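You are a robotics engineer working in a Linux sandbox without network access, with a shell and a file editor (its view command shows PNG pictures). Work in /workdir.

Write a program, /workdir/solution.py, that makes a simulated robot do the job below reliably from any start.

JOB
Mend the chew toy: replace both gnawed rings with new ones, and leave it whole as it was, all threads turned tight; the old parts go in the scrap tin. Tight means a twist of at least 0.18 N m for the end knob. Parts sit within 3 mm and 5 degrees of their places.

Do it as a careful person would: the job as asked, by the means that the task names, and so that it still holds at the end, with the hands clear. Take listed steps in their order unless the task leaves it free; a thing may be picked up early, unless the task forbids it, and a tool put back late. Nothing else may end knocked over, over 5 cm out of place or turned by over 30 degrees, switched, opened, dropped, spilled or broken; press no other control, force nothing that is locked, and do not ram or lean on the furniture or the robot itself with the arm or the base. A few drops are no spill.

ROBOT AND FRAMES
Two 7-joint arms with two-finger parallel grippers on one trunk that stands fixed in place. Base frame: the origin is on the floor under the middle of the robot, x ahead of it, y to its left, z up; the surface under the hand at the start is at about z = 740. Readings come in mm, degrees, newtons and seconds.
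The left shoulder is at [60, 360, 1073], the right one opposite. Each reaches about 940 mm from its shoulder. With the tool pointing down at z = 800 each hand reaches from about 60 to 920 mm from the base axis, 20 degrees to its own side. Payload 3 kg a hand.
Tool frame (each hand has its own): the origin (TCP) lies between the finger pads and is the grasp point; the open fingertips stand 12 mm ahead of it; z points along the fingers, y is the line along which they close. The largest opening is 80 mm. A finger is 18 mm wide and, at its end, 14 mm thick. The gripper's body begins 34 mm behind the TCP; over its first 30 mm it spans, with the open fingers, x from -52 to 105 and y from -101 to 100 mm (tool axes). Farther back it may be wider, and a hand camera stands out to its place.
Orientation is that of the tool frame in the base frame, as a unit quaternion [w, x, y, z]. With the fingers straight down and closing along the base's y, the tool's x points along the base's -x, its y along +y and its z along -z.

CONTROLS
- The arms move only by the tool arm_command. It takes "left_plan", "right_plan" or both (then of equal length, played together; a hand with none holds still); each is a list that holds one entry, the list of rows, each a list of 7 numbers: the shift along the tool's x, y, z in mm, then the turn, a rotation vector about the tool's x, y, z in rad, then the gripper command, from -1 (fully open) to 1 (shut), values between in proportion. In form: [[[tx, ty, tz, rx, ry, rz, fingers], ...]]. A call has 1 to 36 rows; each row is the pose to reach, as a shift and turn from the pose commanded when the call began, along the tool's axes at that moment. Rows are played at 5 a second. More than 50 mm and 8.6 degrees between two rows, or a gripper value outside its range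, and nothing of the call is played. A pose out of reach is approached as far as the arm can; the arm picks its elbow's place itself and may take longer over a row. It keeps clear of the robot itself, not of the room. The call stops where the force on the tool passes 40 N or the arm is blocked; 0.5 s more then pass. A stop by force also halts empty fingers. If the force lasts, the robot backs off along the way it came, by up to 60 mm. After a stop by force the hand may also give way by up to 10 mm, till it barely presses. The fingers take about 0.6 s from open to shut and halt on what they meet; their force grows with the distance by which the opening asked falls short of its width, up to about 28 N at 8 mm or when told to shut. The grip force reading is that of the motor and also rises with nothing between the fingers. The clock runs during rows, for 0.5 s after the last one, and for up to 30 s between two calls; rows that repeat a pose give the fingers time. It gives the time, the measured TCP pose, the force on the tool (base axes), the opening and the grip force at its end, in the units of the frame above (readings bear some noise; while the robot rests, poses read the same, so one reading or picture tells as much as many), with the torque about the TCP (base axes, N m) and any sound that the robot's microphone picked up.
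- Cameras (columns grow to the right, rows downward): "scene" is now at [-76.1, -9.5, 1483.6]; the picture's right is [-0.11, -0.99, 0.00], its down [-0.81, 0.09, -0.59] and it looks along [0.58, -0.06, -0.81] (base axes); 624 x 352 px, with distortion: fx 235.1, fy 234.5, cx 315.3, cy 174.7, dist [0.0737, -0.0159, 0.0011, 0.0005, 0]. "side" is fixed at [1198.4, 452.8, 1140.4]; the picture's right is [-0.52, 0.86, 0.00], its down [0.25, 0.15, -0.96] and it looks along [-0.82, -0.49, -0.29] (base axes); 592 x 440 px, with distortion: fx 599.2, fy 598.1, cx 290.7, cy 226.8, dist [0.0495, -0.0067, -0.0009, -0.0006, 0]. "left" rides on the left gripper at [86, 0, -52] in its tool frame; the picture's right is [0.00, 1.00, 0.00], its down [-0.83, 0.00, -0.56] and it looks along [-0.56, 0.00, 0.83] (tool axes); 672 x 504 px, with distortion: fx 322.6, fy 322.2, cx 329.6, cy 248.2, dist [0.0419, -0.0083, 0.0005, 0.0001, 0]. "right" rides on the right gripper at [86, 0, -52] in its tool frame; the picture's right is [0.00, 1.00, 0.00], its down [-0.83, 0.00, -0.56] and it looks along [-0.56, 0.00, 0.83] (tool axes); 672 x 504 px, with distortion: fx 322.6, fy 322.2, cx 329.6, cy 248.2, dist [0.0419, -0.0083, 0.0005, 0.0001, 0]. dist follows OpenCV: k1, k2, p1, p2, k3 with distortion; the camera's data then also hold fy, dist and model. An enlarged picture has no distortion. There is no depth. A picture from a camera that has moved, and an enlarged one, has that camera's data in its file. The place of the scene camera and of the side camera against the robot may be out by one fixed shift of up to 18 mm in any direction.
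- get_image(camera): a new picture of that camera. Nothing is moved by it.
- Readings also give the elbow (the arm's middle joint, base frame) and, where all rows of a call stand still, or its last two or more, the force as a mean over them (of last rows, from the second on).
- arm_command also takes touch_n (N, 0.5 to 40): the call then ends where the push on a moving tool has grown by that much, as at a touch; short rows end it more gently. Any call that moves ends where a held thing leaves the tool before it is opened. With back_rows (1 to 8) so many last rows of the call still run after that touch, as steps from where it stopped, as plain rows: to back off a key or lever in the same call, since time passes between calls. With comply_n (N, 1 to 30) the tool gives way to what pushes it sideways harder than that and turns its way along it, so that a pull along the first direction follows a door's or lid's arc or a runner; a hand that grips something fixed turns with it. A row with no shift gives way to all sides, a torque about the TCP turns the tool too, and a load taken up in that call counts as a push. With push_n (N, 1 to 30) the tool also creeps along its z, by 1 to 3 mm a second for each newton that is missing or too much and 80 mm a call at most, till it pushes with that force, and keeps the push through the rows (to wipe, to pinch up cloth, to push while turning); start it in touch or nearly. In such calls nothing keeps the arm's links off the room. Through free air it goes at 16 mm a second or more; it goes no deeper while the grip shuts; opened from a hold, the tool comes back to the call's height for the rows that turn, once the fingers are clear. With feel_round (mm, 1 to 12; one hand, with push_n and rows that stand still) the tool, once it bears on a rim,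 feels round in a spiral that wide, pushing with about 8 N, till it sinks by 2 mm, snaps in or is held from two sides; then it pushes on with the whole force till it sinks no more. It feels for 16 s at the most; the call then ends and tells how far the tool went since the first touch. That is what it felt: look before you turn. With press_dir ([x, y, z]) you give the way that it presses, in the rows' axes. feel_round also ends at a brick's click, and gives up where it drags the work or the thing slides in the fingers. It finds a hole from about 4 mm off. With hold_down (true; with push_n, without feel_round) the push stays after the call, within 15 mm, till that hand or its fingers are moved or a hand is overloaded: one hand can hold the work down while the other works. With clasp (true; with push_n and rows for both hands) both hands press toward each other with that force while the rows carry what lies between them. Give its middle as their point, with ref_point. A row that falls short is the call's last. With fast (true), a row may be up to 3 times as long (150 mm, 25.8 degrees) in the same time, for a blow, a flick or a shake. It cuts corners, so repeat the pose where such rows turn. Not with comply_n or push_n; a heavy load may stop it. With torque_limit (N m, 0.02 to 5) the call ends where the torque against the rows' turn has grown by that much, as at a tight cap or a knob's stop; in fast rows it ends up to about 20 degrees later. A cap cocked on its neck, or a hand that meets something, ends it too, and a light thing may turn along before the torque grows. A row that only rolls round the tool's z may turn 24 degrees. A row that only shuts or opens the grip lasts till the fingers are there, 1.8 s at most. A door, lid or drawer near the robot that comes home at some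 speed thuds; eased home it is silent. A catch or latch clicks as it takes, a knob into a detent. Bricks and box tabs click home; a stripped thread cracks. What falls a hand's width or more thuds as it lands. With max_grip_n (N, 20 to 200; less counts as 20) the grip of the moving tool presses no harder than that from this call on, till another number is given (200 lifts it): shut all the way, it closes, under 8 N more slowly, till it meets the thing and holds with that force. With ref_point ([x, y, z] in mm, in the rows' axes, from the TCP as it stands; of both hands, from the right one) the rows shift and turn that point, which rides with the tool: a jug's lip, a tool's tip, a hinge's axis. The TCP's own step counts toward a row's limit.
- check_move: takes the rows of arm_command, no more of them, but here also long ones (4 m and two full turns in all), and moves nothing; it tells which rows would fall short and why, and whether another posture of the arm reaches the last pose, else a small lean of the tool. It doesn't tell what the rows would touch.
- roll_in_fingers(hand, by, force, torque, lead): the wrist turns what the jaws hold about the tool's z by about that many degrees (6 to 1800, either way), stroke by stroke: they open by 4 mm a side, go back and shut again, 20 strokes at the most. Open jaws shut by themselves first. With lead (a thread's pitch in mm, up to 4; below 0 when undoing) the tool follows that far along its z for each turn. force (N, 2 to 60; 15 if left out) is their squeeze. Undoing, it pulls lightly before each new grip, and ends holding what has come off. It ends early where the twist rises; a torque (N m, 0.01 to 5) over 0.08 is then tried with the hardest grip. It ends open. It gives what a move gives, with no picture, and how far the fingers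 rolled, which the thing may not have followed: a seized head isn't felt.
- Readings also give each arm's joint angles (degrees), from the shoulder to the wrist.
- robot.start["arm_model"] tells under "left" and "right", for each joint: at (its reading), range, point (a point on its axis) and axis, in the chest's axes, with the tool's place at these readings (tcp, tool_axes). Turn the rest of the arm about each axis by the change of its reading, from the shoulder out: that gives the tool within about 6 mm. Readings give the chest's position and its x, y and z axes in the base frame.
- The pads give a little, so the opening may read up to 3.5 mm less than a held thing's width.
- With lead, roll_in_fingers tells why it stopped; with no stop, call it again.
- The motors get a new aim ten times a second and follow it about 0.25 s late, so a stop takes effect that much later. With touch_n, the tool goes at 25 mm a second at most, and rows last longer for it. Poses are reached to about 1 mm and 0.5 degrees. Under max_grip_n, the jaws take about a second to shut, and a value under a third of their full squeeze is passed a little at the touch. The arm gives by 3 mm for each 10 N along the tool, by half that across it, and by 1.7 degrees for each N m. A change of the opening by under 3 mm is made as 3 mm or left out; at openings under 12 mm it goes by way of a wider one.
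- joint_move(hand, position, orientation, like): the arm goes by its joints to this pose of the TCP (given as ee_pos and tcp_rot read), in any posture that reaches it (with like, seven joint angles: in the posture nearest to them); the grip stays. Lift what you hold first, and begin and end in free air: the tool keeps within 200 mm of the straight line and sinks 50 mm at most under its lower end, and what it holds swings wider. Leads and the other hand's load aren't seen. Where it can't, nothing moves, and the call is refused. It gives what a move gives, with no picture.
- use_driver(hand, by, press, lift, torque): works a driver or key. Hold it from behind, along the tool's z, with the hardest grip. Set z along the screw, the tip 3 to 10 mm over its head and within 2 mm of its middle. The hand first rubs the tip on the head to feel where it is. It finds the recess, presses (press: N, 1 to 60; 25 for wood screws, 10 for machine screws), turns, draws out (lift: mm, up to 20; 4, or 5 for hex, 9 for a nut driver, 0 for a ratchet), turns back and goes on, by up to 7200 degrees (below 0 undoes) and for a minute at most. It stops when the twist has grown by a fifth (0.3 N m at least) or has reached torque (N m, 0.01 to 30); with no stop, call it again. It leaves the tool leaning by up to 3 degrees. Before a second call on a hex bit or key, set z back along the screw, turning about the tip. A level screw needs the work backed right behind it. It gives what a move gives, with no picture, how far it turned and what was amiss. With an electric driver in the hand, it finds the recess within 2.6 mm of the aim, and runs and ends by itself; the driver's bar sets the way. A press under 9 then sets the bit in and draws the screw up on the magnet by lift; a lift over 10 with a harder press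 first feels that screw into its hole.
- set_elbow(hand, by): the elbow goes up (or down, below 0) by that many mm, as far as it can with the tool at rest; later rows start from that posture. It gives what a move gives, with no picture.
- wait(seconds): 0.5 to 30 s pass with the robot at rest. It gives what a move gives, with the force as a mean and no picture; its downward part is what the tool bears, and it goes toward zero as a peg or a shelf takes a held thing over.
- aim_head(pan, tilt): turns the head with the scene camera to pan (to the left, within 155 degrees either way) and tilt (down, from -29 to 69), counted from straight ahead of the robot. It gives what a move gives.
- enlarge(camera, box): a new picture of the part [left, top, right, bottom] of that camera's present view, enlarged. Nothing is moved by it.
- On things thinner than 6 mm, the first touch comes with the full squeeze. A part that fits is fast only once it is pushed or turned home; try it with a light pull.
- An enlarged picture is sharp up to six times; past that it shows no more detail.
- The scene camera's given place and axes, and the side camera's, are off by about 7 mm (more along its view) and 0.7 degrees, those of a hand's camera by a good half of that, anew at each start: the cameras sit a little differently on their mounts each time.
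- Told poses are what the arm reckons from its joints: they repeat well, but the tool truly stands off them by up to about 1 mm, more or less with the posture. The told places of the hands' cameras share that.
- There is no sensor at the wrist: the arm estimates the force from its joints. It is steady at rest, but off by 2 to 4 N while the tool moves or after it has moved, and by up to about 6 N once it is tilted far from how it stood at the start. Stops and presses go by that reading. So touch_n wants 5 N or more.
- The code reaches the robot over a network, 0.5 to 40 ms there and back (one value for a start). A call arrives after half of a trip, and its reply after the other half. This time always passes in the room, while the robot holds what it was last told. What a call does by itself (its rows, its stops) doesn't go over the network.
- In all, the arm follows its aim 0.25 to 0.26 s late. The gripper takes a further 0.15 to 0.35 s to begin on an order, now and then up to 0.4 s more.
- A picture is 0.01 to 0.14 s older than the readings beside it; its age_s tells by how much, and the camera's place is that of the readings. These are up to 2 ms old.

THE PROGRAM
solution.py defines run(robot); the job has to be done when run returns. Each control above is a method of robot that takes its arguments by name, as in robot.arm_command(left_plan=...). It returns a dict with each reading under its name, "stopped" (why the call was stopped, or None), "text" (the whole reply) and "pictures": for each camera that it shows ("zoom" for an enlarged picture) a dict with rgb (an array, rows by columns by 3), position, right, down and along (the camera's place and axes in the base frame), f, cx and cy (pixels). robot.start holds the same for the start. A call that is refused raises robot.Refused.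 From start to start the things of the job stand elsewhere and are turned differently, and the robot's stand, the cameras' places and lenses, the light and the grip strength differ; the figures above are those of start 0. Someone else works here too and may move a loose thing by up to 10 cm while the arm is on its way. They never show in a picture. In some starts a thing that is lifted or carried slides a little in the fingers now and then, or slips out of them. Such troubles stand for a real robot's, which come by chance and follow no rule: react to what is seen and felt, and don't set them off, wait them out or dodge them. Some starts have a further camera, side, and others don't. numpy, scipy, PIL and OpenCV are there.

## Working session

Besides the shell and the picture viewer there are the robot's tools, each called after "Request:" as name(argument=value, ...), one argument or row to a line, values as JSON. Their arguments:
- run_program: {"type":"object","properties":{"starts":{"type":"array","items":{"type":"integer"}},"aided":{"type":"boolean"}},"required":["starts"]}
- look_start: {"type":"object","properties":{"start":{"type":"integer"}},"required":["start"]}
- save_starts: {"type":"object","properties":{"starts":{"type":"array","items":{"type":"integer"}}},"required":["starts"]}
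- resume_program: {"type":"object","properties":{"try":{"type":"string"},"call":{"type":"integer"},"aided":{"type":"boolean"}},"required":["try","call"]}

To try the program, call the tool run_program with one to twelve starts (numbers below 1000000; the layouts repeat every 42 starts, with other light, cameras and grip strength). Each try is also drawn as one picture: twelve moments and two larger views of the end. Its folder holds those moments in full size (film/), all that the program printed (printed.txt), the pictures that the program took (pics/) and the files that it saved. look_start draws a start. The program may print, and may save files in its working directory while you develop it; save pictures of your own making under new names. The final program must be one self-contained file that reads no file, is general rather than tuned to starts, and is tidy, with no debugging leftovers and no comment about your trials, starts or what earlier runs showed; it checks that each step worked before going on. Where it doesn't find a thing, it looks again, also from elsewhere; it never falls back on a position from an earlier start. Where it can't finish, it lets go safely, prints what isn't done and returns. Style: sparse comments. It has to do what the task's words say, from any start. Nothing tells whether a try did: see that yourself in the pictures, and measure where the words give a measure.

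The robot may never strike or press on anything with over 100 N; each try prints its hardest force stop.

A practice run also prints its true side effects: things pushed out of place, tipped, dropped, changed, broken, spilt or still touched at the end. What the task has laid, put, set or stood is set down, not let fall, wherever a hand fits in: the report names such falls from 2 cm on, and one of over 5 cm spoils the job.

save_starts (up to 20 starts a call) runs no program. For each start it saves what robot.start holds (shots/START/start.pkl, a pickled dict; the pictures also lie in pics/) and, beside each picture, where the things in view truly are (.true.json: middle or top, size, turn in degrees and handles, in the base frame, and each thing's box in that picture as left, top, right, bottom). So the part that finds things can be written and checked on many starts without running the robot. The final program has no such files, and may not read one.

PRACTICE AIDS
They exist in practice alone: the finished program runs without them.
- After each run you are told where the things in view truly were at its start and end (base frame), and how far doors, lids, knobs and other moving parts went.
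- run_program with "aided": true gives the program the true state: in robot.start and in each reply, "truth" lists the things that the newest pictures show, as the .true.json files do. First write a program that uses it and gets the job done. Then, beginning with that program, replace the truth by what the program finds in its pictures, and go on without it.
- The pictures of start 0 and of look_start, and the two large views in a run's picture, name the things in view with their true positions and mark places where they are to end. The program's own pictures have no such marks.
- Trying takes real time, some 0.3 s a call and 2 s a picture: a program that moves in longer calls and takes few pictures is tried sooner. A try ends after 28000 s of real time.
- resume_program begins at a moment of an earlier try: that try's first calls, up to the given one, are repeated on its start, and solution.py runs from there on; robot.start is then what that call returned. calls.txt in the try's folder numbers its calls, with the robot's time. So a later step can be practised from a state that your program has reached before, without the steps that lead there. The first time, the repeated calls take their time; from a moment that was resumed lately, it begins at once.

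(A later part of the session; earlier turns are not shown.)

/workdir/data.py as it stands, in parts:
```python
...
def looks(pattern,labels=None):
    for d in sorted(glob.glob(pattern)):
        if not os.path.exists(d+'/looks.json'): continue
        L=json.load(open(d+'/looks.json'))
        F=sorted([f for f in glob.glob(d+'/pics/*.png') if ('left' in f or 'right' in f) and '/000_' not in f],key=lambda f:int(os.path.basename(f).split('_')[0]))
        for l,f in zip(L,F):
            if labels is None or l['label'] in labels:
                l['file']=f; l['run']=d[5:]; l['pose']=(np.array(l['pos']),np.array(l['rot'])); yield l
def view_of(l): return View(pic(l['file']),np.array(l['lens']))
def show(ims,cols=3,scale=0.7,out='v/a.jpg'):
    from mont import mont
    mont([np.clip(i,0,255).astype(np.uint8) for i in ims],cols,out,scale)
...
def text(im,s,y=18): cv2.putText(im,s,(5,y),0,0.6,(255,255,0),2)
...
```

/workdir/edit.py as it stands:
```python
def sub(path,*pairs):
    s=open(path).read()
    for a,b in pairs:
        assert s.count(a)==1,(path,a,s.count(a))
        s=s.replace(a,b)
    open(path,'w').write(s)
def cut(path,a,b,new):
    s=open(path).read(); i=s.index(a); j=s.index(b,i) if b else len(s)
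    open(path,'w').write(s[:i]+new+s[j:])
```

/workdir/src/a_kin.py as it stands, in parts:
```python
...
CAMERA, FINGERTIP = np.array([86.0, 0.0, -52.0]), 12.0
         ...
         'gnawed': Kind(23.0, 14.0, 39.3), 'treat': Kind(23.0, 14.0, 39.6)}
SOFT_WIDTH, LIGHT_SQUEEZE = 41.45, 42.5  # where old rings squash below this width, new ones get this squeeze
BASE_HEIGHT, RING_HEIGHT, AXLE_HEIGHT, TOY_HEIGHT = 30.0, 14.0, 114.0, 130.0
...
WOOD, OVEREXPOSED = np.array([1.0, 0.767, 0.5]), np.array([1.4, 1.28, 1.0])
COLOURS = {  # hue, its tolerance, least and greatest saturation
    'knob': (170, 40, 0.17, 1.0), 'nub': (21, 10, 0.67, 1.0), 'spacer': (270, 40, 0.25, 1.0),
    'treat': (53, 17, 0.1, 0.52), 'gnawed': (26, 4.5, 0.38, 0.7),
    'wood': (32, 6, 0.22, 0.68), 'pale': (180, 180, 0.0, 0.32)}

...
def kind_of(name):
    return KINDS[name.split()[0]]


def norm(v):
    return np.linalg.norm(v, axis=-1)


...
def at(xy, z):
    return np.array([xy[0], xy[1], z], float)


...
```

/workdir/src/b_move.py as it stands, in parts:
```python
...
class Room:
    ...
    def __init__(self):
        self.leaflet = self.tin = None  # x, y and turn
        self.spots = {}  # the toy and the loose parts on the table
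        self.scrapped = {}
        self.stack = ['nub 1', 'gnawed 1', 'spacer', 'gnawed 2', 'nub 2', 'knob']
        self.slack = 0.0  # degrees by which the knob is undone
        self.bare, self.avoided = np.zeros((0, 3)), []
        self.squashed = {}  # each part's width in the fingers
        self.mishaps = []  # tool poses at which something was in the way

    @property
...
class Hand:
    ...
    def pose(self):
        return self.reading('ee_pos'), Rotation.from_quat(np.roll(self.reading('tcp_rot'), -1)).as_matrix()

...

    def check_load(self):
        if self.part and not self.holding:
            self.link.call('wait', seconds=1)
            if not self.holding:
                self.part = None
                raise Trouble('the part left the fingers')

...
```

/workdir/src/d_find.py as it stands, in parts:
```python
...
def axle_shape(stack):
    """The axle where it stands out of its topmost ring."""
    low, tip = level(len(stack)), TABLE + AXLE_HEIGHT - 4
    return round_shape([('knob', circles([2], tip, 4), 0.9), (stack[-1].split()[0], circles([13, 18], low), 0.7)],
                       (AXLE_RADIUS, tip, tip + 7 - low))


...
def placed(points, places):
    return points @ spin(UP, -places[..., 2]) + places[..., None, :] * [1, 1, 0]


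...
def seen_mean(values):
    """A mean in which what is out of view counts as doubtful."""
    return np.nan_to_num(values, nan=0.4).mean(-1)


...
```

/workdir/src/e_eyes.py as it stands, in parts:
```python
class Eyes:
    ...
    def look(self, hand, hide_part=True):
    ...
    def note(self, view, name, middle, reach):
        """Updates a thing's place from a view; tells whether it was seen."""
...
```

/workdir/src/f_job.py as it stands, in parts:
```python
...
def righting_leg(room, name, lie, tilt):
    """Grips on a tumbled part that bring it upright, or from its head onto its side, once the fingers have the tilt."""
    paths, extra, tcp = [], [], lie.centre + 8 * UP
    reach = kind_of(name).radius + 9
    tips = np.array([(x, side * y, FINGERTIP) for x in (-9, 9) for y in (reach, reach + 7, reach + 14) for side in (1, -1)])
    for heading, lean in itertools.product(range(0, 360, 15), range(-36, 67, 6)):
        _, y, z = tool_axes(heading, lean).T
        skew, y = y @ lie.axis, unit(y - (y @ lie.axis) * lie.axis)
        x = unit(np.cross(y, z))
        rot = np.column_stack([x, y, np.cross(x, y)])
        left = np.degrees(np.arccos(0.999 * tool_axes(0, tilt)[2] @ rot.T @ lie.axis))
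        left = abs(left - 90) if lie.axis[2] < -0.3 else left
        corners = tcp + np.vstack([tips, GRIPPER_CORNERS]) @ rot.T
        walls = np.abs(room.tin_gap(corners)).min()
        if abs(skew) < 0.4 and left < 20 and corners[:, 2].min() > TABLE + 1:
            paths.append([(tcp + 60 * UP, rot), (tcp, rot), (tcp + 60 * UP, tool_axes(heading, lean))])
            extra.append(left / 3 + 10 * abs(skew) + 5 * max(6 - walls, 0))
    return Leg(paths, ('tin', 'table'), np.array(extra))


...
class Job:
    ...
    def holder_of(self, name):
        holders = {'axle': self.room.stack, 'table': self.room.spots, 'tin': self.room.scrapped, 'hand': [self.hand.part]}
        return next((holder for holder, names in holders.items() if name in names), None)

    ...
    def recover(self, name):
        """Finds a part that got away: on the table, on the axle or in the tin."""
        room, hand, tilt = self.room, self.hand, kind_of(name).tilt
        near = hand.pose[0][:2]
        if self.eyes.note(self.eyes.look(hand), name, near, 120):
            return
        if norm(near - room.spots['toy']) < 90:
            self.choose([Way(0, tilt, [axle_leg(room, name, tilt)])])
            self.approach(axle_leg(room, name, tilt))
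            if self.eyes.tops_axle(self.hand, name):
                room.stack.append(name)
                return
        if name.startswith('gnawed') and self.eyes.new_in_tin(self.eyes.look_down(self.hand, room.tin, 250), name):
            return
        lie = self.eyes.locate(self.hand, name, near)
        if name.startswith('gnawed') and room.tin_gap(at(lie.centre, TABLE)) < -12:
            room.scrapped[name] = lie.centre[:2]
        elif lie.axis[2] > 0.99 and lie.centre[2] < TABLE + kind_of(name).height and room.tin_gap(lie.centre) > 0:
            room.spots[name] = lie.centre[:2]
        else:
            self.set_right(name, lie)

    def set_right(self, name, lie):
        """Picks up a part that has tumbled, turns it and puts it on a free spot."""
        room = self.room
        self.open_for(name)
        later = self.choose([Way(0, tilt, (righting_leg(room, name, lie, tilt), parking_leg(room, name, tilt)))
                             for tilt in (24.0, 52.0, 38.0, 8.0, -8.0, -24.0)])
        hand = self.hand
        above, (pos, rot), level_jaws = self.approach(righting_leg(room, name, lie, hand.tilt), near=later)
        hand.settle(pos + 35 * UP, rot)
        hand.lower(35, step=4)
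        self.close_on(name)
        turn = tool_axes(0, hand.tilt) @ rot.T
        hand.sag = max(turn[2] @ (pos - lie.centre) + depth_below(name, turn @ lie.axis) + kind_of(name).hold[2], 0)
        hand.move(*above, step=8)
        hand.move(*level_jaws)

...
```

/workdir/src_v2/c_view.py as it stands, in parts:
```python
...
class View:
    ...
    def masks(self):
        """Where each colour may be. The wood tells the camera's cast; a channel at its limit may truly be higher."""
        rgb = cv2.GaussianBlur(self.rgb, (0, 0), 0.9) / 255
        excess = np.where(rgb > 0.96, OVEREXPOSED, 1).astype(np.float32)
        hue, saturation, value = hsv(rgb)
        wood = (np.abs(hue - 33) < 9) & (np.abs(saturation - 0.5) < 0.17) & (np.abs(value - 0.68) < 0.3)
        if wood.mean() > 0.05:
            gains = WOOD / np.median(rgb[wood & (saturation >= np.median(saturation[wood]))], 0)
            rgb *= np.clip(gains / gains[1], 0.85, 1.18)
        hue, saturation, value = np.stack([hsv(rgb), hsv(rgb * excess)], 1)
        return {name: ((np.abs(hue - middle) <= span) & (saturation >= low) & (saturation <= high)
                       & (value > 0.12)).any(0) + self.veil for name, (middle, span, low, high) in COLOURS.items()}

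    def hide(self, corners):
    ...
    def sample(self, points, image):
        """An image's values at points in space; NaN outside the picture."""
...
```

View /workdir/v/a.jpg

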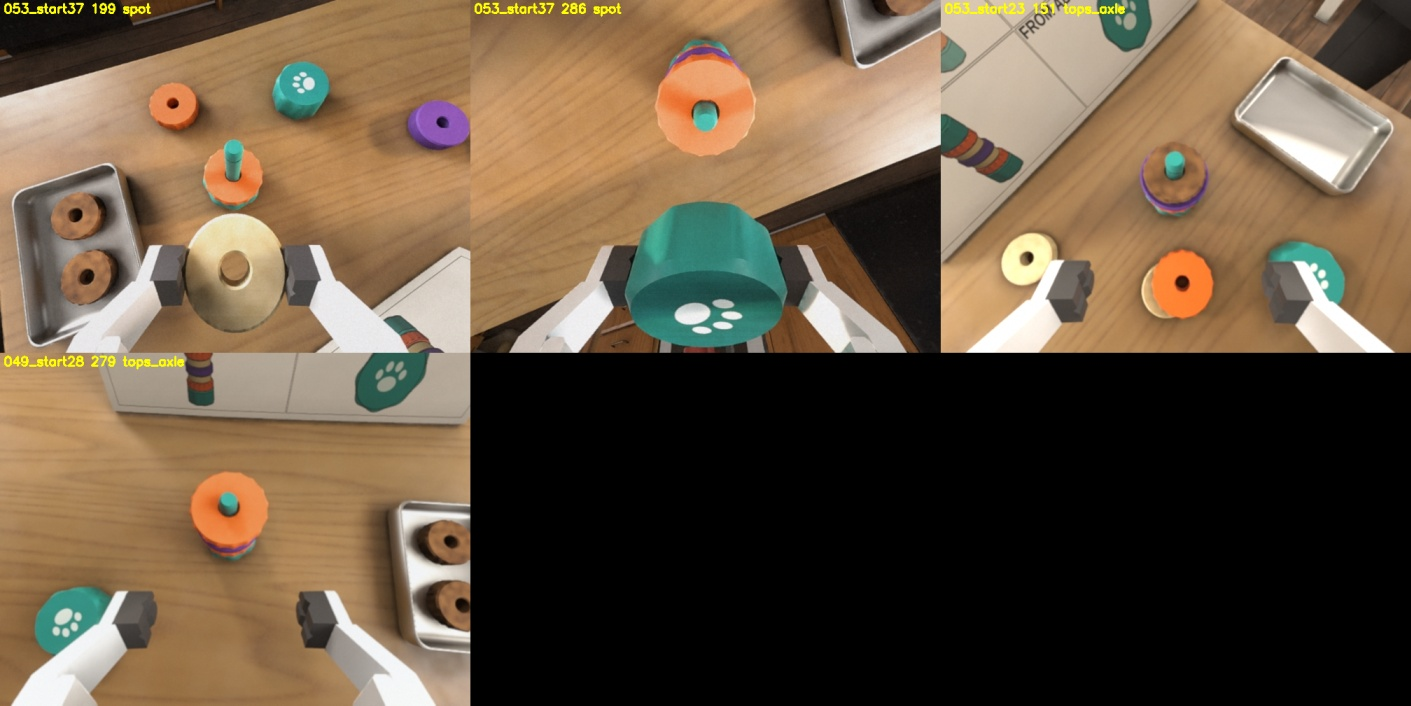

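```bash
cd /workdir && cat > /tmp/e.py <<'EOF'
from edit import *
sub('src/a_kin.py',("""COLOURS = {  # hue, its tolerance, least and greatest saturation
    'knob': (170, 40, 0.17, 1.0), 'nub': (21, 10, 0.67, 1.0), 'spacer': (270, 40, 0.25, 1.0),
    'treat': (53, 17, 0.1, 0.52), 'gnawed': (26, 4.5, 0.38, 0.7),
    'wood': (32, 6, 0.22, 0.68), 'pale': (180, 180, 0.0, 0.32)}""",
"""COLOURS = {  # bands of hue, its tolerance, least and greatest saturation, and least brightness for glare
    'knob': [(170, 40, 0.17, 1.0)], 'nub': [(21, 10, 0.67, 1.0), (22, 5.5, 0.45, 1.0, 0.85)],
    'spacer': [(270, 40, 0.25, 1.0)], 'treat': [(53, 17, 0.1, 0.52)], 'gnawed': [(26, 4.5, 0.38, 0.7)],
    'wood': [(32, 6, 0.22, 0.68)], 'pale': [(180, 180, 0.0, 0.32)]}"""),
("41.45, 42.5","41.35, 42.5"))
sub('src/c_view.py',("""        return {name: ((np.abs(hue - middle) <= span) & (saturation >= low) & (saturation <= high)
                       & (value > 0.12)).any(0) + self.veil for name, (middle, span, low, high) in COLOURS.items()}
""","""
        def within(middle, span, low, high, dimmest=0.12):
            return (np.abs(hue - middle) <= span) & (saturation >= low) & (saturation <= high) & (value > dimmest)

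        return {name: np.any([within(*band) for band in bands], (0, 1)) + self.veil for name, bands in COLOURS.items()}
"""))
EOF
PYTHONPATH=. python3 /tmp/e.py && cat > t_g.py <<'EOF'
exec(open('data.py').read())
import warnings; warnings.simplefilter('ignore')
COLOURS['old']=COLOURS['nub'][:1]
rows=[]; big=[]
for l in list(looks('runs/04[69]_*'))+list(looks('runs/053_*'))+list(looks('runs/071_*')):
    v=view_of(l); extra=np.nansum(v.masks['nub']-v.masks['old']); big.append((extra,l))
    if l['label'] not in ['spot','tops_axle']: continue
    ax=[t for t in l['truth'] if 'axle' in t['name']]
    if not ax or 'knob' in l['stack']: continue
    c=np.array(ax[0]['centre'])
    if norm(c[:2]-l['pose'][0][:2])>90 or l['pose'][0][2]<860: continue
    st=l['stack']
    if l['label']=='tops_axle': st=st+[['','treat 1','spacer','treat 2','nub 2','knob'][len(st)]]
    if st[-1]=='knob': continue
    sh=axle_shape(st)
    P=placed(sh.faces[1][1],at(c,0))
    rows.append((seen_mean(v.sample(P,v.masks[sh.faces[1][0]])),l['run'],l['n'],st[-1],{k:round(float(seen_mean(v.sample(P,v.masks[k]))),2) for k in ('nub','treat','spacer','gnawed') if k!=sh.faces[1][0]}))
rows.sort(key=lambda r:r[0])
for r in rows[:6]: print(round(r[0],2),*r[1:])
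for top in ('treat','spacer','gnawed'):
    x=[r[4]['nub'] for r in rows if r[3].startswith(top)]
    print('top',top,np.sort(x)[-5:])
big.sort(key=lambda b:-b[0]); print(len(big),[int(b[0]) for b in big[:40]])
ims=[]
for e,l in big[:18:2]:
    v=view_of(l); im=v.rgb.copy(); im[v.masks['nub']-v.masks['old']>0.5]=(0,0,255); text(im,f"{l['run']} {l['n']} {l['label']}"); ims.append(im)
show(ims,scale=0.55)
EOF
time python3 t_g.py
```

```text
0.0 053_start23 151 nub 2 {'treat': 0.0, 'spacer': 0.0, 'gnawed': 0.8}
0.04 053_start24 469 treat 1 {'nub': 0.79, 'spacer': 0.0, 'gnawed': 0.05}
0.75 049_start24 189 gnawed 1 {'nub': 0.0, 'treat': 0.02, 'spacer': 0.0}
0.76 053_start21 181 gnawed 1 {'nub': 0.0, 'treat': 0.02, 'spacer': 0.0}
0.77 046_start18 184 gnawed 1 {'nub': 0.0, 'treat': 0.0, 'spacer': 0.0}
0.77 053_start31 172 gnawed 1 {'nub': 0.0, 'treat': 0.06, 'spacer': 0.0}
top treat [0.54 0.58 0.67 0.79 0.79]
top spacer [0. 0. 0. 0. 0.]
top gnawed [0. 0. 0. 0. 0.]
1887 [20112, 13432, 13052, 13010, 11900, 11682, 11555, 11550, 11510, 11482, 11394, 11324, 11291, 11157, 10669, 10486, 9628, 9503, 9333, 9140, 9082, 9082, 8901, 8882, 8807, 8754, 8593, 8560, 8462, 7773, 7701, 7611, 7455, 7255, 7167, 7023, 6830, 6749, 6676, 6666]
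real	1m24.423s
user	1m9.913s
sys	0m15.658s
```

View /workdir/v/a.jpg

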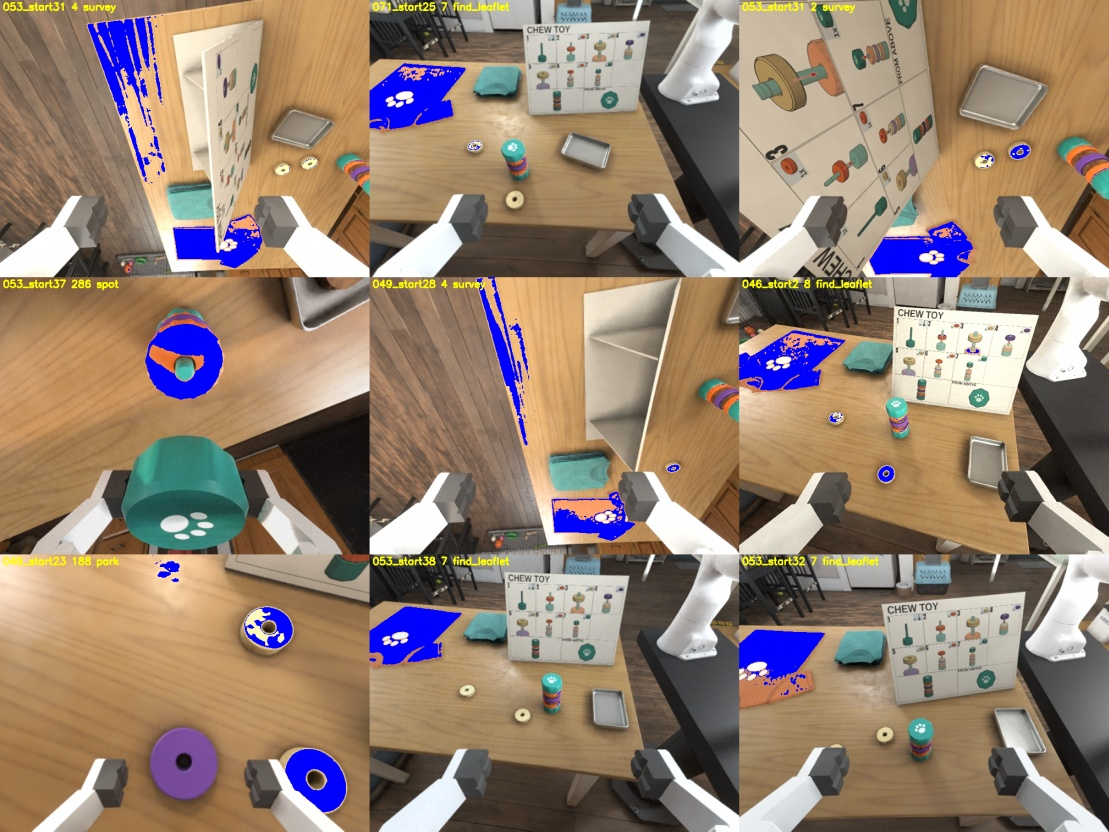

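```bash
cd /workdir && cat > /tmp/e.py <<'EOF'
from edit import *
sub('src/a_kin.py',("# bands of hue, its tolerance, least and greatest saturation, and least brightness for glare","# bands of hue, its tolerance, least and greatest saturation; for glare also a range of brightness"),
("(22, 5.5, 0.45, 1.0, 0.85)","(22, 5.5, 0.48, 1.0, 0.85, 1.1)"))
sub('src/c_view.py',("""        def within(middle, span, low, high, dimmest=0.12):
            return (np.abs(hue - middle) <= span) & (saturation >= low) & (saturation <= high) & (value > dimmest)
""","""        def within(middle, span, low, high, dark=0.12, bright=np.inf):
            return ((np.abs(hue - middle) <= span) & (saturation >= low) & (saturation <= high)
                    & (value > dark) & (value < bright))
"""))
EOF
PYTHONPATH=. python3 /tmp/e.py && python3 t_g.py
```

```text
0.0 053_start23 151 nub 2 {'treat': 0.0, 'spacer': 0.0, 'gnawed': 0.8}
0.04 053_start24 469 treat 1 {'nub': 0.79, 'spacer': 0.0, 'gnawed': 0.05}
0.75 049_start24 189 gnawed 1 {'nub': 0.0, 'treat': 0.02, 'spacer': 0.0}
0.76 053_start21 181 gnawed 1 {'nub': 0.0, 'treat': 0.02, 'spacer': 0.0}
0.77 046_start18 184 gnawed 1 {'nub': 0.0, 'treat': 0.0, 'spacer': 0.0}
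0.77 053_start31 172 gnawed 1 {'nub': 0.0, 'treat': 0.06, 'spacer': 0.0}
top treat [0.   0.   0.   0.   0.79]
top spacer [0. 0. 0. 0. 0.]
top gnawed [0. 0. 0. 0. 0.]
1887 [13103, 12891, 12860, 11543, 11438, 11412, 10824, 10597, 10518, 10443, 10255, 10100, 10026, 9577, 9131, 8978, 8869, 8869, 8689, 8512, 7951, 7794, 7637, 7552, 7204, 6951, 6597, 6573, 6145, 5923, 5839, 5399, 5190, 5178, 5124, 5063, 4997, 4782, 4697, 4632]
```

View /workdir/v/a.jpg

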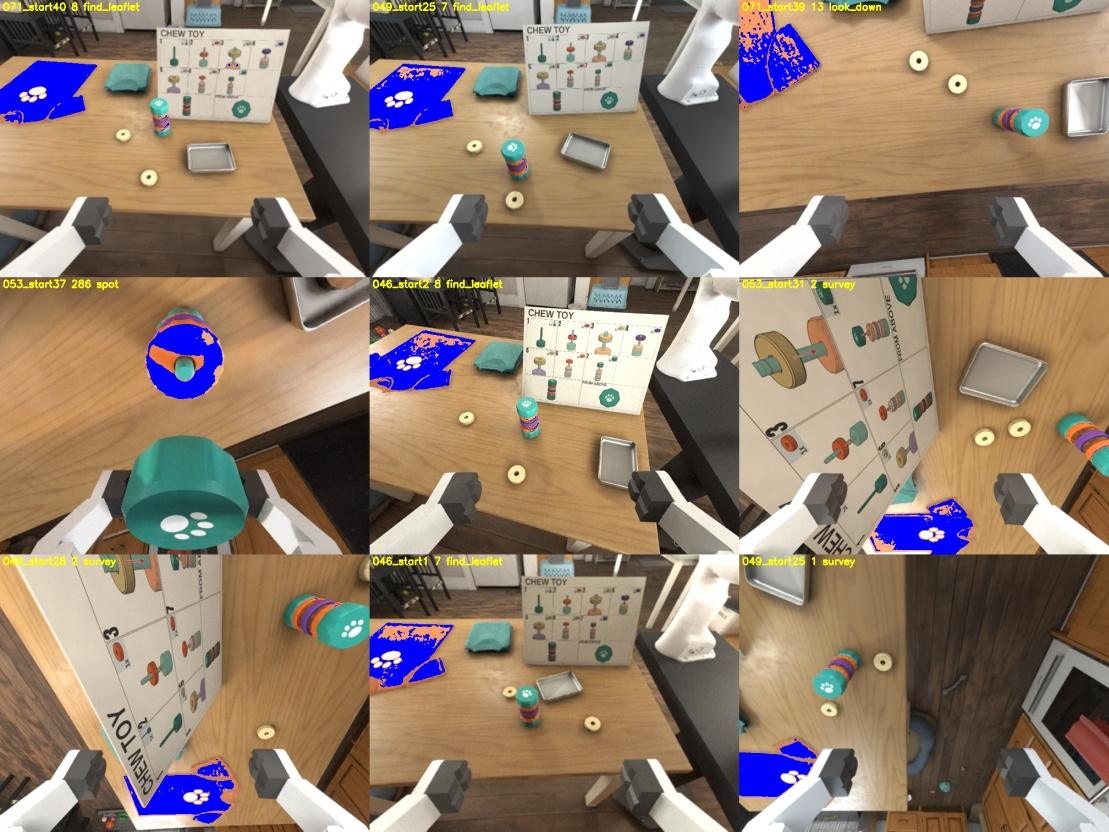

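```bash
cd /workdir && cat > /tmp/e.py <<'EOF'
from edit import *
sub('src/b_move.py',("""    def check_load(self):
        if self.part and not self.holding:
""","""    def check_load(self):
        if not self.part:
            return
        self.room.last_held = self.pose[0][:2]
        if not self.holding:
"""),
("""        self.squashed = {}  # each part's width in the fingers
""","""        self.squashed = {}  # each part's width in the fingers
        self.last_held = None  # where a hand last had a part
"""))
sub('src/f_job.py',("""        room, hand, tilt = self.room, self.hand, kind_of(name).tilt
        near = hand.pose[0][:2]
        if self.eyes.note(self.eyes.look(hand), name, near, 120):
""","""        room, near, tilt = self.room, self.room.last_held, kind_of(name).tilt
        if self.eyes.note(self.eyes.look(self.hand), name, near, 120):
"""),
("""    tips = np.array([(x, side * y, FINGERTIP) for x in (-9, 9) for y in (reach, reach + 7, reach + 14) for side in (1, -1)])
""","""    tips = np.array([(x, side * (reach + y), FINGERTIP) for x in (-9, 9) for y in (0, 7, 14) for side in (1, -1)])
"""),
("""        holders = {'axle': self.room.stack, 'table': self.room.spots, 'tin': self.room.scrapped, 'hand': [self.hand.part]}
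""","""        room = self.room
        holders = {'axle': room.stack, 'table': room.spots, 'tin': room.scrapped, 'hand': [self.hand.part]}
"""))
EOF
PYTHONPATH=. python3 /tmp/e.py && awk 'length>120{print FILENAME":"FNR}' src/*.py; ./mk.sh ex/dbg.py && echo built; cat an.sh
```

```text
built
#!/bin/bash
# anomalies of runs
for d in "$@"; do echo "--- $d: $(cat $d/printed.txt | tail -3 | cut -c1-200) [$(grep -c . $d/calls.txt) calls]"; grep '!' $d/log.txt | cut -c1-${W:-170} | head -${N:-14}; done
```

Request:
run_program(
  starts=[100,101,102,103,104,105,106,107,108,109,110,111],
  aided=true,
)

```text
start 100: the program ran to its end; ended at 621 s after 437 calls; force stops 0; side effects: none; picture: runs/078_start100/film.png
truly, at the start (base frame, mm): chew toy axle middle [712.0, -38.0, 797.0], turned 95.0 degrees; nub ring middle [712.0, -38.0, 777.0], turned 95.0 degrees; new treat ring middle [818.0, -83.0, 747.0], turned 16.0 degrees; spacer ring middle [712.0, -38.0, 805.0], turned 95.0 degrees; new treat ring middle [688.0, 134.0, 747.0], turned -74.0 degrees; nub ring middle [712.0, -38.0, 833.0], turned 95.0 degrees; end knob middle [712.0, -38.0, 855.0], turned 95.0 degrees; gnawed ring middle [712.0, -38.0, 791.0], turned 95.0 degrees; gnawed ring middle [712.0, -38.0, 819.0], turned 95.0 degrees; scrap top [534.0, 47.0, 744.0], turned -100.0 degrees; leaflet middle [485.0, -244.0, 873.0], turned 167.0 degrees; scrap tin middle [534.0, 47.0, 751.0], turned -100.0 degrees; folded teal t-shirt middle [823.0, -409.0, 771.0], turned -12.0 degrees; folded teal t-shirt middle [820.0, -410.0, 750.0], turned -14.0 degrees
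truly, at the end (base frame, mm): chew toy axle middle [712.0, -38.0, 797.0], turned 83.0 degrees; nub ring middle [712.0, -37.0, 777.0], turned 83.0 degrees; new treat ring middle [712.0, -38.0, 791.0], turned 29.0 degrees; spacer ring middle [712.0, -37.0, 805.0], turned 97.0 degrees; new treat ring middle [712.0, -38.0, 819.0], turned -91.0 degrees; nub ring middle [712.0, -38.0, 833.0], turned 62.0 degrees; end knob middle [712.0, -38.0, 855.0], turned 173.0 degrees; gnawed ring middle [565.0, 42.0, 751.0], turned 62.0 degrees; gnawed ring middle [507.0, 51.0, 751.0], turned 55.0 degrees; scrap top [534.0, 47.0, 744.0], turned -100.0 degrees; leaflet middle [485.0, -244.0, 873.0], turned 167.0 degrees
The chew toy is mended.

start 101: the program ran to its end; ended at 631 s after 449 calls; force stops 0; side effects: none; picture: runs/078_start101/film.png
truly, at the start (base frame, mm): chew toy axle middle [712.0, 35.0, 797.0], turned -120.0 degrees; nub ring middle [712.0, 35.0, 777.0], turned -120.0 degrees; new treat ring middle [663.0, 108.0, 747.0], turned -95.0 degrees; spacer ring middle [712.0, 35.0, 805.0], turned -120.0 degrees; new treat ring middle [795.0, 101.0, 747.0], turned 17.0 degrees; nub ring middle [712.0, 35.0, 833.0], turned -120.0 degrees; end knob middle [712.0, 35.0, 855.0], turned -120.0 degrees; gnawed ring middle [712.0, 35.0, 791.0], turned -120.0 degrees; gnawed ring middle [712.0, 35.0, 819.0], turned -120.0 degrees; scrap top [406.0, -35.0, 744.0], turned -148.0 degrees; leaflet middle [696.0, -196.0, 873.0], turned -145.0 degrees; scrap tin middle [406.0, -35.0, 751.0], turned -148.0 degrees
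truly, at the end (base frame, mm): chew toy axle middle [717.0, 35.0, 797.0], turned -121.0 degrees; nub ring middle [717.0, 36.0, 777.0], turned -121.0 degrees; new treat ring middle [717.0, 36.0, 791.0], turned -106.0 degrees; spacer ring middle [717.0, 35.0, 805.0], turned -152.0 degrees; new treat ring middle [717.0, 36.0, 819.0], turned -16.0 degrees; nub ring middle [717.0, 36.0, 833.0], turned -43.0 degrees; end knob middle [717.0, 35.0, 855.0], turned -28.0 degrees; gnawed ring middle [422.0, -60.0, 751.0], turned 164.0 degrees; gnawed ring middle [391.0, -10.0, 751.0], turned 174.0 degrees; scrap top [406.0, -35.0, 744.0], turned -148.0 degrees
The chew toy is mended.

start 102: the program ran to its end; ended at 600 s after 408 calls; force stops 0; side effects: none; picture: runs/078_start102/film.png
truly, at the start (base frame, mm): chew toy axle middle [601.0, 19.0, 797.0], turned 120.0 degrees; nub ring middle [601.0, 19.0, 777.0], turned 120.0 degrees; new treat ring middle [912.0, 194.0, 747.0], turned 108.0 degrees; spacer ring middle [601.0, 19.0, 805.0], turned 120.0 degrees; new treat ring middle [659.0, 131.0, 747.0], turned -44.0 degrees; nub ring middle [601.0, 19.0, 833.0], turned 120.0 degrees; end knob middle [601.0, 19.0, 855.0], turned 120.0 degrees; gnawed ring middle [601.0, 19.0, 791.0], turned 120.0 degrees; gnawed ring middle [601.0, 19.0, 819.0], turned 120.0 degrees; scrap top [416.0, 105.0, 744.0], turned -176.0 degrees; leaflet middle [599.0, -148.0, 873.0], turned -179.0 degrees; scrap tin middle [416.0, 105.0, 751.0], turned -176.0 degrees
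truly, at the end (base frame, mm): chew toy axle middle [606.0, 20.0, 797.0], turned 120.0 degrees; nub ring middle [606.0, 20.0, 777.0], turned 120.0 degrees; new treat ring middle [606.0, 20.0, 819.0], turned 2.0 degrees; spacer ring middle [606.0, 20.0, 805.0], turned 135.0 degrees; new treat ring middle [606.0, 20.0, 791.0], turned -81.0 degrees; nub ring middle [606.0, 20.0, 833.0], turned 116.0 degrees; end knob middle [606.0, 20.0, 855.0], turned -134.0 degrees; gnawed ring middle [414.0, 135.0, 751.0], turned 160.0 degrees; gnawed ring middle [418.0, 76.0, 751.0], turned 134.0 degrees; scrap top [416.0, 105.0, 744.0], turned -176.0 degrees
The chew toy is mended.

start 103: the program ran to its end; ended at 666 s after 460 calls; force stops 0; side effects: none; picture: runs/078_start103/film.png
truly, at the start (base frame, mm): chew toy axle middle [769.0, 138.0, 797.0], turned -143.0 degrees; nub ring middle [769.0, 138.0, 777.0], turned -143.0 degrees; new treat ring middle [841.0, 206.0, 747.0], turned 134.0 degrees; spacer ring middle [769.0, 138.0, 805.0], turned -143.0 degrees; new treat ring middle [535.0, -89.0, 747.0], turned 6.0 degrees; nub ring middle [769.0, 138.0, 833.0], turned -143.0 degrees; end knob middle [769.0, 138.0, 855.0], turned -143.0 degrees; gnawed ring middle [769.0, 138.0, 791.0], turned -143.0 degrees; gnawed ring middle [769.0, 138.0, 819.0], turned -143.0 degrees; scrap top [646.0, 67.0, 744.0], turned -152.0 degrees; leaflet middle [725.0, -306.0, 873.0], turned -150.0 degrees; scrap tin middle [646.0, 67.0, 751.0], turned -152.0 degrees
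truly, at the end (base frame, mm): chew toy axle middle [774.0, 137.0, 797.0], turned -149.0 degrees; nub ring middle [774.0, 137.0, 777.0], turned -149.0 degrees; new treat ring middle [774.0, 137.0, 791.0], turned 84.0 degrees; spacer ring middle [774.0, 137.0, 805.0], turned -116.0 degrees; new treat ring middle [774.0, 137.0, 819.0], turned -25.0 degrees; nub ring middle [773.0, 137.0, 833.0], turned 142.0 degrees; end knob middle [774.0, 137.0, 855.0], turned -61.0 degrees; gnawed ring middle [660.0, 42.0, 751.0], turned -137.0 degrees; gnawed ring middle [632.0, 92.0, 751.0], turned -149.0 degrees; scrap top [646.0, 67.0, 744.0], turned -152.0 degrees
The chew toy is mended.

start 104: the program ran to its end; ended at 637 s after 427 calls; force stops 0; side effects: none; picture: runs/078_start104/film.png
truly, at the start (base frame, mm): chew toy axle middle [573.0, -268.0, 797.0], turned 169.0 degrees; nub ring middle [573.0, -268.0, 777.0], turned 169.0 degrees; new treat ring middle [705.0, -273.0, 747.0], turned 139.0 degrees; spacer ring middle [573.0, -268.0, 805.0], turned 169.0 degrees; new treat ring middle [582.0, -157.0, 747.0], turned 96.0 degrees; nub ring middle [573.0, -268.0, 833.0], turned 169.0 degrees; end knob middle [573.0, -268.0, 855.0], turned 169.0 degrees; gnawed ring middle [573.0, -268.0, 791.0], turned 169.0 degrees; gnawed ring middle [573.0, -268.0, 819.0], turned 169.0 degrees; scrap top [417.0, -148.0, 744.0], turned 170.0 degrees; leaflet middle [504.0, -479.0, 873.0], turned 166.0 degrees; scrap tin middle [417.0, -148.0, 751.0], turned 170.0 degrees
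truly, at the end (base frame, mm): chew toy axle middle [574.0, -268.0, 797.0], turned 162.0 degrees; nub ring middle [574.0, -268.0, 777.0], turned 162.0 degrees; new treat ring middle [574.0, -268.0, 819.0], turned 88.0 degrees; spacer ring middle [573.0, -268.0, 805.0], turned 103.0 degrees; new treat ring middle [573.0, -268.0, 791.0], turned 35.0 degrees; nub ring middle [573.0, -268.0, 833.0], turned -119.0 degrees; end knob middle [574.0, -268.0, 855.0], turned 173.0 degrees; gnawed ring middle [422.0, -120.0, 751.0], turned -135.0 degrees; gnawed ring middle [414.0, -177.0, 751.0], turned 151.0 degrees; scrap top [417.0, -148.0, 744.0], turned 170.0 degrees; leaflet middle [504.0, -479.0, 873.0], turned 166.0 degrees
The chew toy is mended.

start 105: the program ran to its end; ended at 617 s after 439 calls; force stops 0; side effects: none; picture: runs/078_start105/film.png
truly, at the start (base frame, mm): chew toy axle middle [665.0, 51.0, 797.0], turned -156.0 degrees; nub ring middle [665.0, 51.0, 777.0], turned -156.0 degrees; new treat ring middle [774.0, 219.0, 747.0], turned 34.0 degrees; spacer ring middle [665.0, 51.0, 805.0], turned -156.0 degrees; new treat ring middle [837.0, 337.0, 747.0], turned -110.0 degrees; nub ring middle [665.0, 51.0, 833.0], turned -156.0 degrees; end knob middle [665.0, 51.0, 855.0], turned -156.0 degrees; gnawed ring middle [665.0, 51.0, 791.0], turned -156.0 degrees; gnawed ring middle [665.0, 51.0, 819.0], turned -156.0 degrees; scrap top [394.0, 101.0, 744.0], turned -167.0 degrees; leaflet middle [628.0, -156.0, 873.0], turned -164.0 degrees; scrap tin middle [394.0, 101.0, 751.0], turned -167.0 degrees
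truly, at the end (base frame, mm): chew toy axle middle [667.0, 48.0, 797.0], turned -129.0 degrees; nub ring middle [666.0, 49.0, 777.0], turned -129.0 degrees; new treat ring middle [666.0, 49.0, 791.0], turned 19.0 degrees; spacer ring middle [666.0, 48.0, 805.0], turned -99.0 degrees; new treat ring middle [666.0, 48.0, 819.0], turned -158.0 degrees; nub ring middle [666.0, 48.0, 833.0], turned -123.0 degrees; end knob middle [667.0, 48.0, 855.0], turned -24.0 degrees; gnawed ring middle [387.0, 132.0, 751.0], turned 159.0 degrees; gnawed ring middle [401.0, 73.0, 751.0], turned -168.0 degrees; scrap top [394.0, 101.0, 744.0], turned -167.0 degrees
The chew toy is mended.

start 106: the program ran to its end; ended at 649 s after 455 calls; force stops 0; side effects: none; picture: runs/078_start106/film.png
truly, at the start (base frame, mm): chew toy axle middle [624.0, -136.0, 797.0], turned 160.0 degrees; nub ring middle [624.0, -136.0, 777.0], turned 160.0 degrees; new treat ring middle [766.0, -158.0, 747.0], turned 92.0 degrees; spacer ring middle [624.0, -136.0, 805.0], turned 160.0 degrees; new treat ring middle [890.0, -179.0, 747.0], turned -64.0 degrees; nub ring middle [624.0, -136.0, 833.0], turned 160.0 degrees; end knob middle [624.0, -136.0, 855.0], turned 160.0 degrees; gnawed ring middle [624.0, -136.0, 791.0], turned 160.0 degrees; gnawed ring middle [624.0, -136.0, 819.0], turned 160.0 degrees; scrap top [453.0, -32.0, 744.0], turned 170.0 degrees; leaflet middle [553.0, -348.0, 873.0], turned 165.0 degrees; scrap tin middle [453.0, -32.0, 751.0], turned 170.0 degrees
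truly, at the end (base frame, mm): chew toy axle middle [627.0, -139.0, 797.0], turned 159.0 degrees; nub ring middle [628.0, -138.0, 777.0], turned 159.0 degrees; new treat ring middle [627.0, -138.0, 791.0], turned 100.0 degrees; spacer ring middle [627.0, -138.0, 805.0], turned -81.0 degrees; new treat ring middle [627.0, -138.0, 819.0], turned -177.0 degrees; nub ring middle [627.0, -138.0, 833.0], turned 137.0 degrees; end knob middle [627.0, -139.0, 855.0], turned -86.0 degrees; gnawed ring middle [447.0, -61.0, 751.0], turned 133.0 degrees; gnawed ring middle [458.0, -4.0, 751.0], turned 150.0 degrees; scrap top [453.0, -32.0, 744.0], turned 170.0 degrees; leaflet middle [553.0, -348.0, 873.0], turned 165.0 degrees
The chew toy is mended.

start 107: the program ran to its end; ended at 623 s after 442 calls; force stops 0; side effects: none; picture: runs/078_start107/film.png
truly, at the start (base frame, mm): chew toy axle middle [621.0, -2.0, 797.0], turned -175.0 degrees; nub ring middle [621.0, -2.0, 777.0], turned -175.0 degrees; new treat ring middle [688.0, 66.0, 747.0], turned 177.0 degrees; spacer ring middle [621.0, -2.0, 805.0], turned -175.0 degrees; new treat ring middle [772.0, -39.0, 747.0], turned -140.0 degrees; nub ring middle [621.0, -2.0, 833.0], turned -175.0 degrees; end knob middle [621.0, -2.0, 855.0], turned -175.0 degrees; gnawed ring middle [621.0, -2.0, 791.0], turned -175.0 degrees; gnawed ring middle [621.0, -2.0, 819.0], turned -175.0 degrees; scrap top [462.0, 37.0, 744.0], turned -170.0 degrees; leaflet middle [656.0, -227.0, 873.0], turned -168.0 degrees; scrap tin middle [462.0, 37.0, 751.0], turned -170.0 degrees
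truly, at the end (base frame, mm): chew toy axle middle [619.0, -1.0, 797.0], turned -150.0 degrees; nub ring middle [620.0, -1.0, 777.0], turned -150.0 degrees; new treat ring middle [620.0, -1.0, 791.0], turned 180.0 degrees; spacer ring middle [620.0, -1.0, 805.0], turned -180.0 degrees; new treat ring middle [620.0, -1.0, 819.0], turned -178.0 degrees; nub ring middle [619.0, -1.0, 833.0], turned -122.0 degrees; end knob middle [619.0, -1.0, 855.0], turned -37.0 degrees; gnawed ring middle [463.0, 9.0, 751.0], turned -125.0 degrees; gnawed ring middle [459.0, 66.0, 751.0], turned -116.0 degrees; scrap top [462.0, 37.0, 744.0], turned -170.0 degrees
The chew toy is mended.

start 108: the program ran to its end; ended at 646 s after 472 calls; force stops 0; side effects: none; picture: runs/078_start108/film.png
truly, at the start (base frame, mm): chew toy axle middle [662.0, 38.0, 797.0], turned 153.0 degrees; nub ring middle [662.0, 38.0, 777.0], turned 153.0 degrees; new treat ring middle [844.0, -26.0, 747.0], turned -142.0 degrees; spacer ring middle [662.0, 38.0, 805.0], turned 153.0 degrees; new treat ring middle [561.0, -21.0, 747.0], turned -75.0 degrees; nub ring middle [662.0, 38.0, 833.0], turned 153.0 degrees; end knob middle [662.0, 38.0, 855.0], turned 153.0 degrees; gnawed ring middle [662.0, 38.0, 791.0], turned 153.0 degrees; gnawed ring middle [662.0, 38.0, 819.0], turned 153.0 degrees; scrap top [354.0, 16.0, 744.0], turned -180.0 degrees; leaflet middle [499.0, -240.0, 873.0], turned 176.0 degrees; scrap tin middle [354.0, 16.0, 751.0], turned -180.0 degrees
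truly, at the end (base frame, mm): chew toy axle middle [663.0, 39.0, 797.0], turned 152.0 degrees; nub ring middle [663.0, 40.0, 777.0], turned 151.0 degrees; new treat ring middle [663.0, 39.0, 819.0], turned -137.0 degrees; spacer ring middle [663.0, 39.0, 805.0], turned 100.0 degrees; new treat ring middle [663.0, 39.0, 791.0], turned -109.0 degrees; nub ring middle [663.0, 39.0, 833.0], turned 158.0 degrees; end knob middle [663.0, 39.0, 855.0], turned -6.0 degrees; gnawed ring middle [355.0, -14.0, 751.0], turned -134.0 degrees; gnawed ring middle [354.0, 46.0, 751.0], turned 135.0 degrees; scrap top [354.0, 16.0, 744.0], turned -180.0 degrees; leaflet middle [499.0, -240.0, 873.0], turned 176.0 degrees
The chew toy is mended.

start 109: the program ran to its end; ended at 629 s after 433 calls; force stops 0; side effects: none; picture: runs/078_start109/film.png
truly, at the start (base frame, mm): chew toy axle middle [700.0, 35.0, 797.0], turned 103.0 degrees; nub ring middle [700.0, 35.0, 777.0], turned 103.0 degrees; new treat ring middle [702.0, 121.0, 747.0], turned 174.0 degrees; spacer ring middle [700.0, 35.0, 805.0], turned 103.0 degrees; new treat ring middle [857.0, -57.0, 747.0], turned -99.0 degrees; nub ring middle [700.0, 35.0, 833.0], turned 103.0 degrees; end knob middle [700.0, 35.0, 855.0], turned 103.0 degrees; gnawed ring middle [700.0, 35.0, 791.0], turned 103.0 degrees; gnawed ring middle [700.0, 35.0, 819.0], turned 103.0 degrees; scrap top [491.0, -38.0, 744.0], turned 66.0 degrees; leaflet middle [483.0, -318.0, 873.0], turned -177.0 degrees; scrap tin middle [491.0, -38.0, 751.0], turned 66.0 degrees
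truly, at the end (base frame, mm): chew toy axle middle [704.0, 32.0, 797.0], turned 88.0 degrees; nub ring middle [704.0, 31.0, 777.0], turned 88.0 degrees; new treat ring middle [704.0, 31.0, 791.0], turned 154.0 degrees; spacer ring middle [704.0, 31.0, 805.0], turned 85.0 degrees; new treat ring middle [704.0, 32.0, 819.0], turned -50.0 degrees; nub ring middle [704.0, 32.0, 833.0], turned 71.0 degrees; end knob middle [704.0, 32.0, 855.0], turned 139.0 degrees; gnawed ring middle [518.0, -49.0, 751.0], turned 90.0 degrees; gnawed ring middle [465.0, -27.0, 751.0], turned 88.0 degrees; scrap top [491.0, -38.0, 744.0], turned 66.0 degrees; leaflet middle [483.0, -318.0, 873.0], turned -177.0 degrees
The chew toy is mended.

start 110: the program ran to its end; ended at 270 s after 148 calls; force stops 32, the hardest at 64 N; side effects: none; picture: runs/078_start110/film.png
truly, at the start (base frame, mm): chew toy axle middle [592.0, 104.0, 797.0], turned -165.0 degrees; nub ring middle [592.0, 104.0, 777.0], turned -165.0 degrees; new treat ring middle [526.0, -57.0, 747.0], turned -150.0 degrees; spacer ring middle [592.0, 104.0, 805.0], turned -165.0 degrees; new treat ring middle [762.0, -94.0, 747.0], turned 50.0 degrees; nub ring middle [592.0, 104.0, 833.0], turned -165.0 degrees; end knob middle [592.0, 104.0, 855.0], turned -165.0 degrees; gnawed ring middle [592.0, 104.0, 791.0], turned -165.0 degrees; gnawed ring middle [592.0, 104.0, 819.0], turned -165.0 degrees; scrap top [356.0, 46.0, 744.0], turned 174.0 degrees; leaflet middle [502.0, -231.0, 873.0], turned 174.0 degrees; scrap tin middle [356.0, 46.0, 751.0], turned 174.0 degrees
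truly, at the end (base frame, mm): chew toy axle middle [508.0, 44.0, 797.0], turned 118.0 degrees; nub ring middle [507.0, 44.0, 777.0], turned 118.0 degrees; new treat ring middle [526.0, -57.0, 747.0], turned -150.0 degrees; spacer ring middle [507.0, 44.0, 805.0], turned 118.0 degrees; new treat ring middle [762.0, -94.0, 747.0], turned 50.0 degrees; nub ring middle [507.0, 44.0, 833.0], turned 118.0 degrees; end knob middle [508.0, 44.0, 865.0], turned 83.0 degrees; gnawed ring middle [507.0, 44.0, 791.0], turned 118.0 degrees; gnawed ring middle [507.0, 44.0, 819.0], turned 118.0 degrees; scrap top [356.0, 46.0, 744.0], turned 174.0 degrees; leaflet middle [502.0, -231.0, 873.0], turned 174.0 degrees
Not done, since stopped in row 5 (left hand): the force on the tool passed its limit at 49 N (the readings are from after the stop); the commanded pose is now the measured one: move knob to the table; move nub 2 to the table; move gnawed 2 to the tin; move spacer to the table; move gnawed 1 to the tin; move treat 1 to the axle; move spacer to the axle; move treat 2 to the axle; move nub 2 to the axle; screw the knob on tight

start 111: the program ran to its end; ended at 649 s after 437 calls; force stops 0; side effects: none; picture: runs/078_start111/film.png
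truly, at the start (base frame, mm): chew toy axle middle [536.0, -7.0, 797.0], turned 132.0 degrees; nub ring middle [536.0, -7.0, 777.0], turned 132.0 degrees; new treat ring middle [720.0, -38.0, 747.0], turned 88.0 degrees; spacer ring middle [536.0, -7.0, 805.0], turned 132.0 degrees; new treat ring middle [640.0, -49.0, 747.0], turned 111.0 degrees; nub ring middle [536.0, -7.0, 833.0], turned 132.0 degrees; end knob middle [536.0, -7.0, 855.0], turned 132.0 degrees; gnawed ring middle [536.0, -7.0, 791.0], turned 132.0 degrees; gnawed ring middle [536.0, -7.0, 819.0], turned 132.0 degrees; scrap top [423.0, 64.0, 744.0], turned 165.0 degrees; leaflet middle [509.0, -250.0, 873.0], turned 171.0 degrees; scrap tin middle [423.0, 64.0, 751.0], turned 165.0 degrees; folded teal t-shirt middle [828.0, -445.0, 771.0], turned -14.0 degrees
truly, at the end (base frame, mm): chew toy axle middle [536.0, -7.0, 797.0], turned 125.0 degrees; nub ring middle [536.0, -7.0, 777.0], turned 125.0 degrees; new treat ring middle [535.0, -8.0, 819.0], turned 0.0 degrees; spacer ring middle [535.0, -8.0, 805.0], turned 95.0 degrees; new treat ring middle [535.0, -7.0, 791.0], turned 34.0 degrees; nub ring middle [535.0, -8.0, 833.0], turned 143.0 degrees; end knob middle [536.0, -7.0, 855.0], turned -32.0 degrees; gnawed ring middle [416.0, 35.0, 751.0], turned 140.0 degrees; gnawed ring middle [429.0, 91.0, 751.0], turned 133.0 degrees; scrap top [423.0, 64.0, 744.0], turned 165.0 degrees; leaflet middle [509.0, -250.0, 873.0], turned 171.0 degrees
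The chew toy is mended.
```

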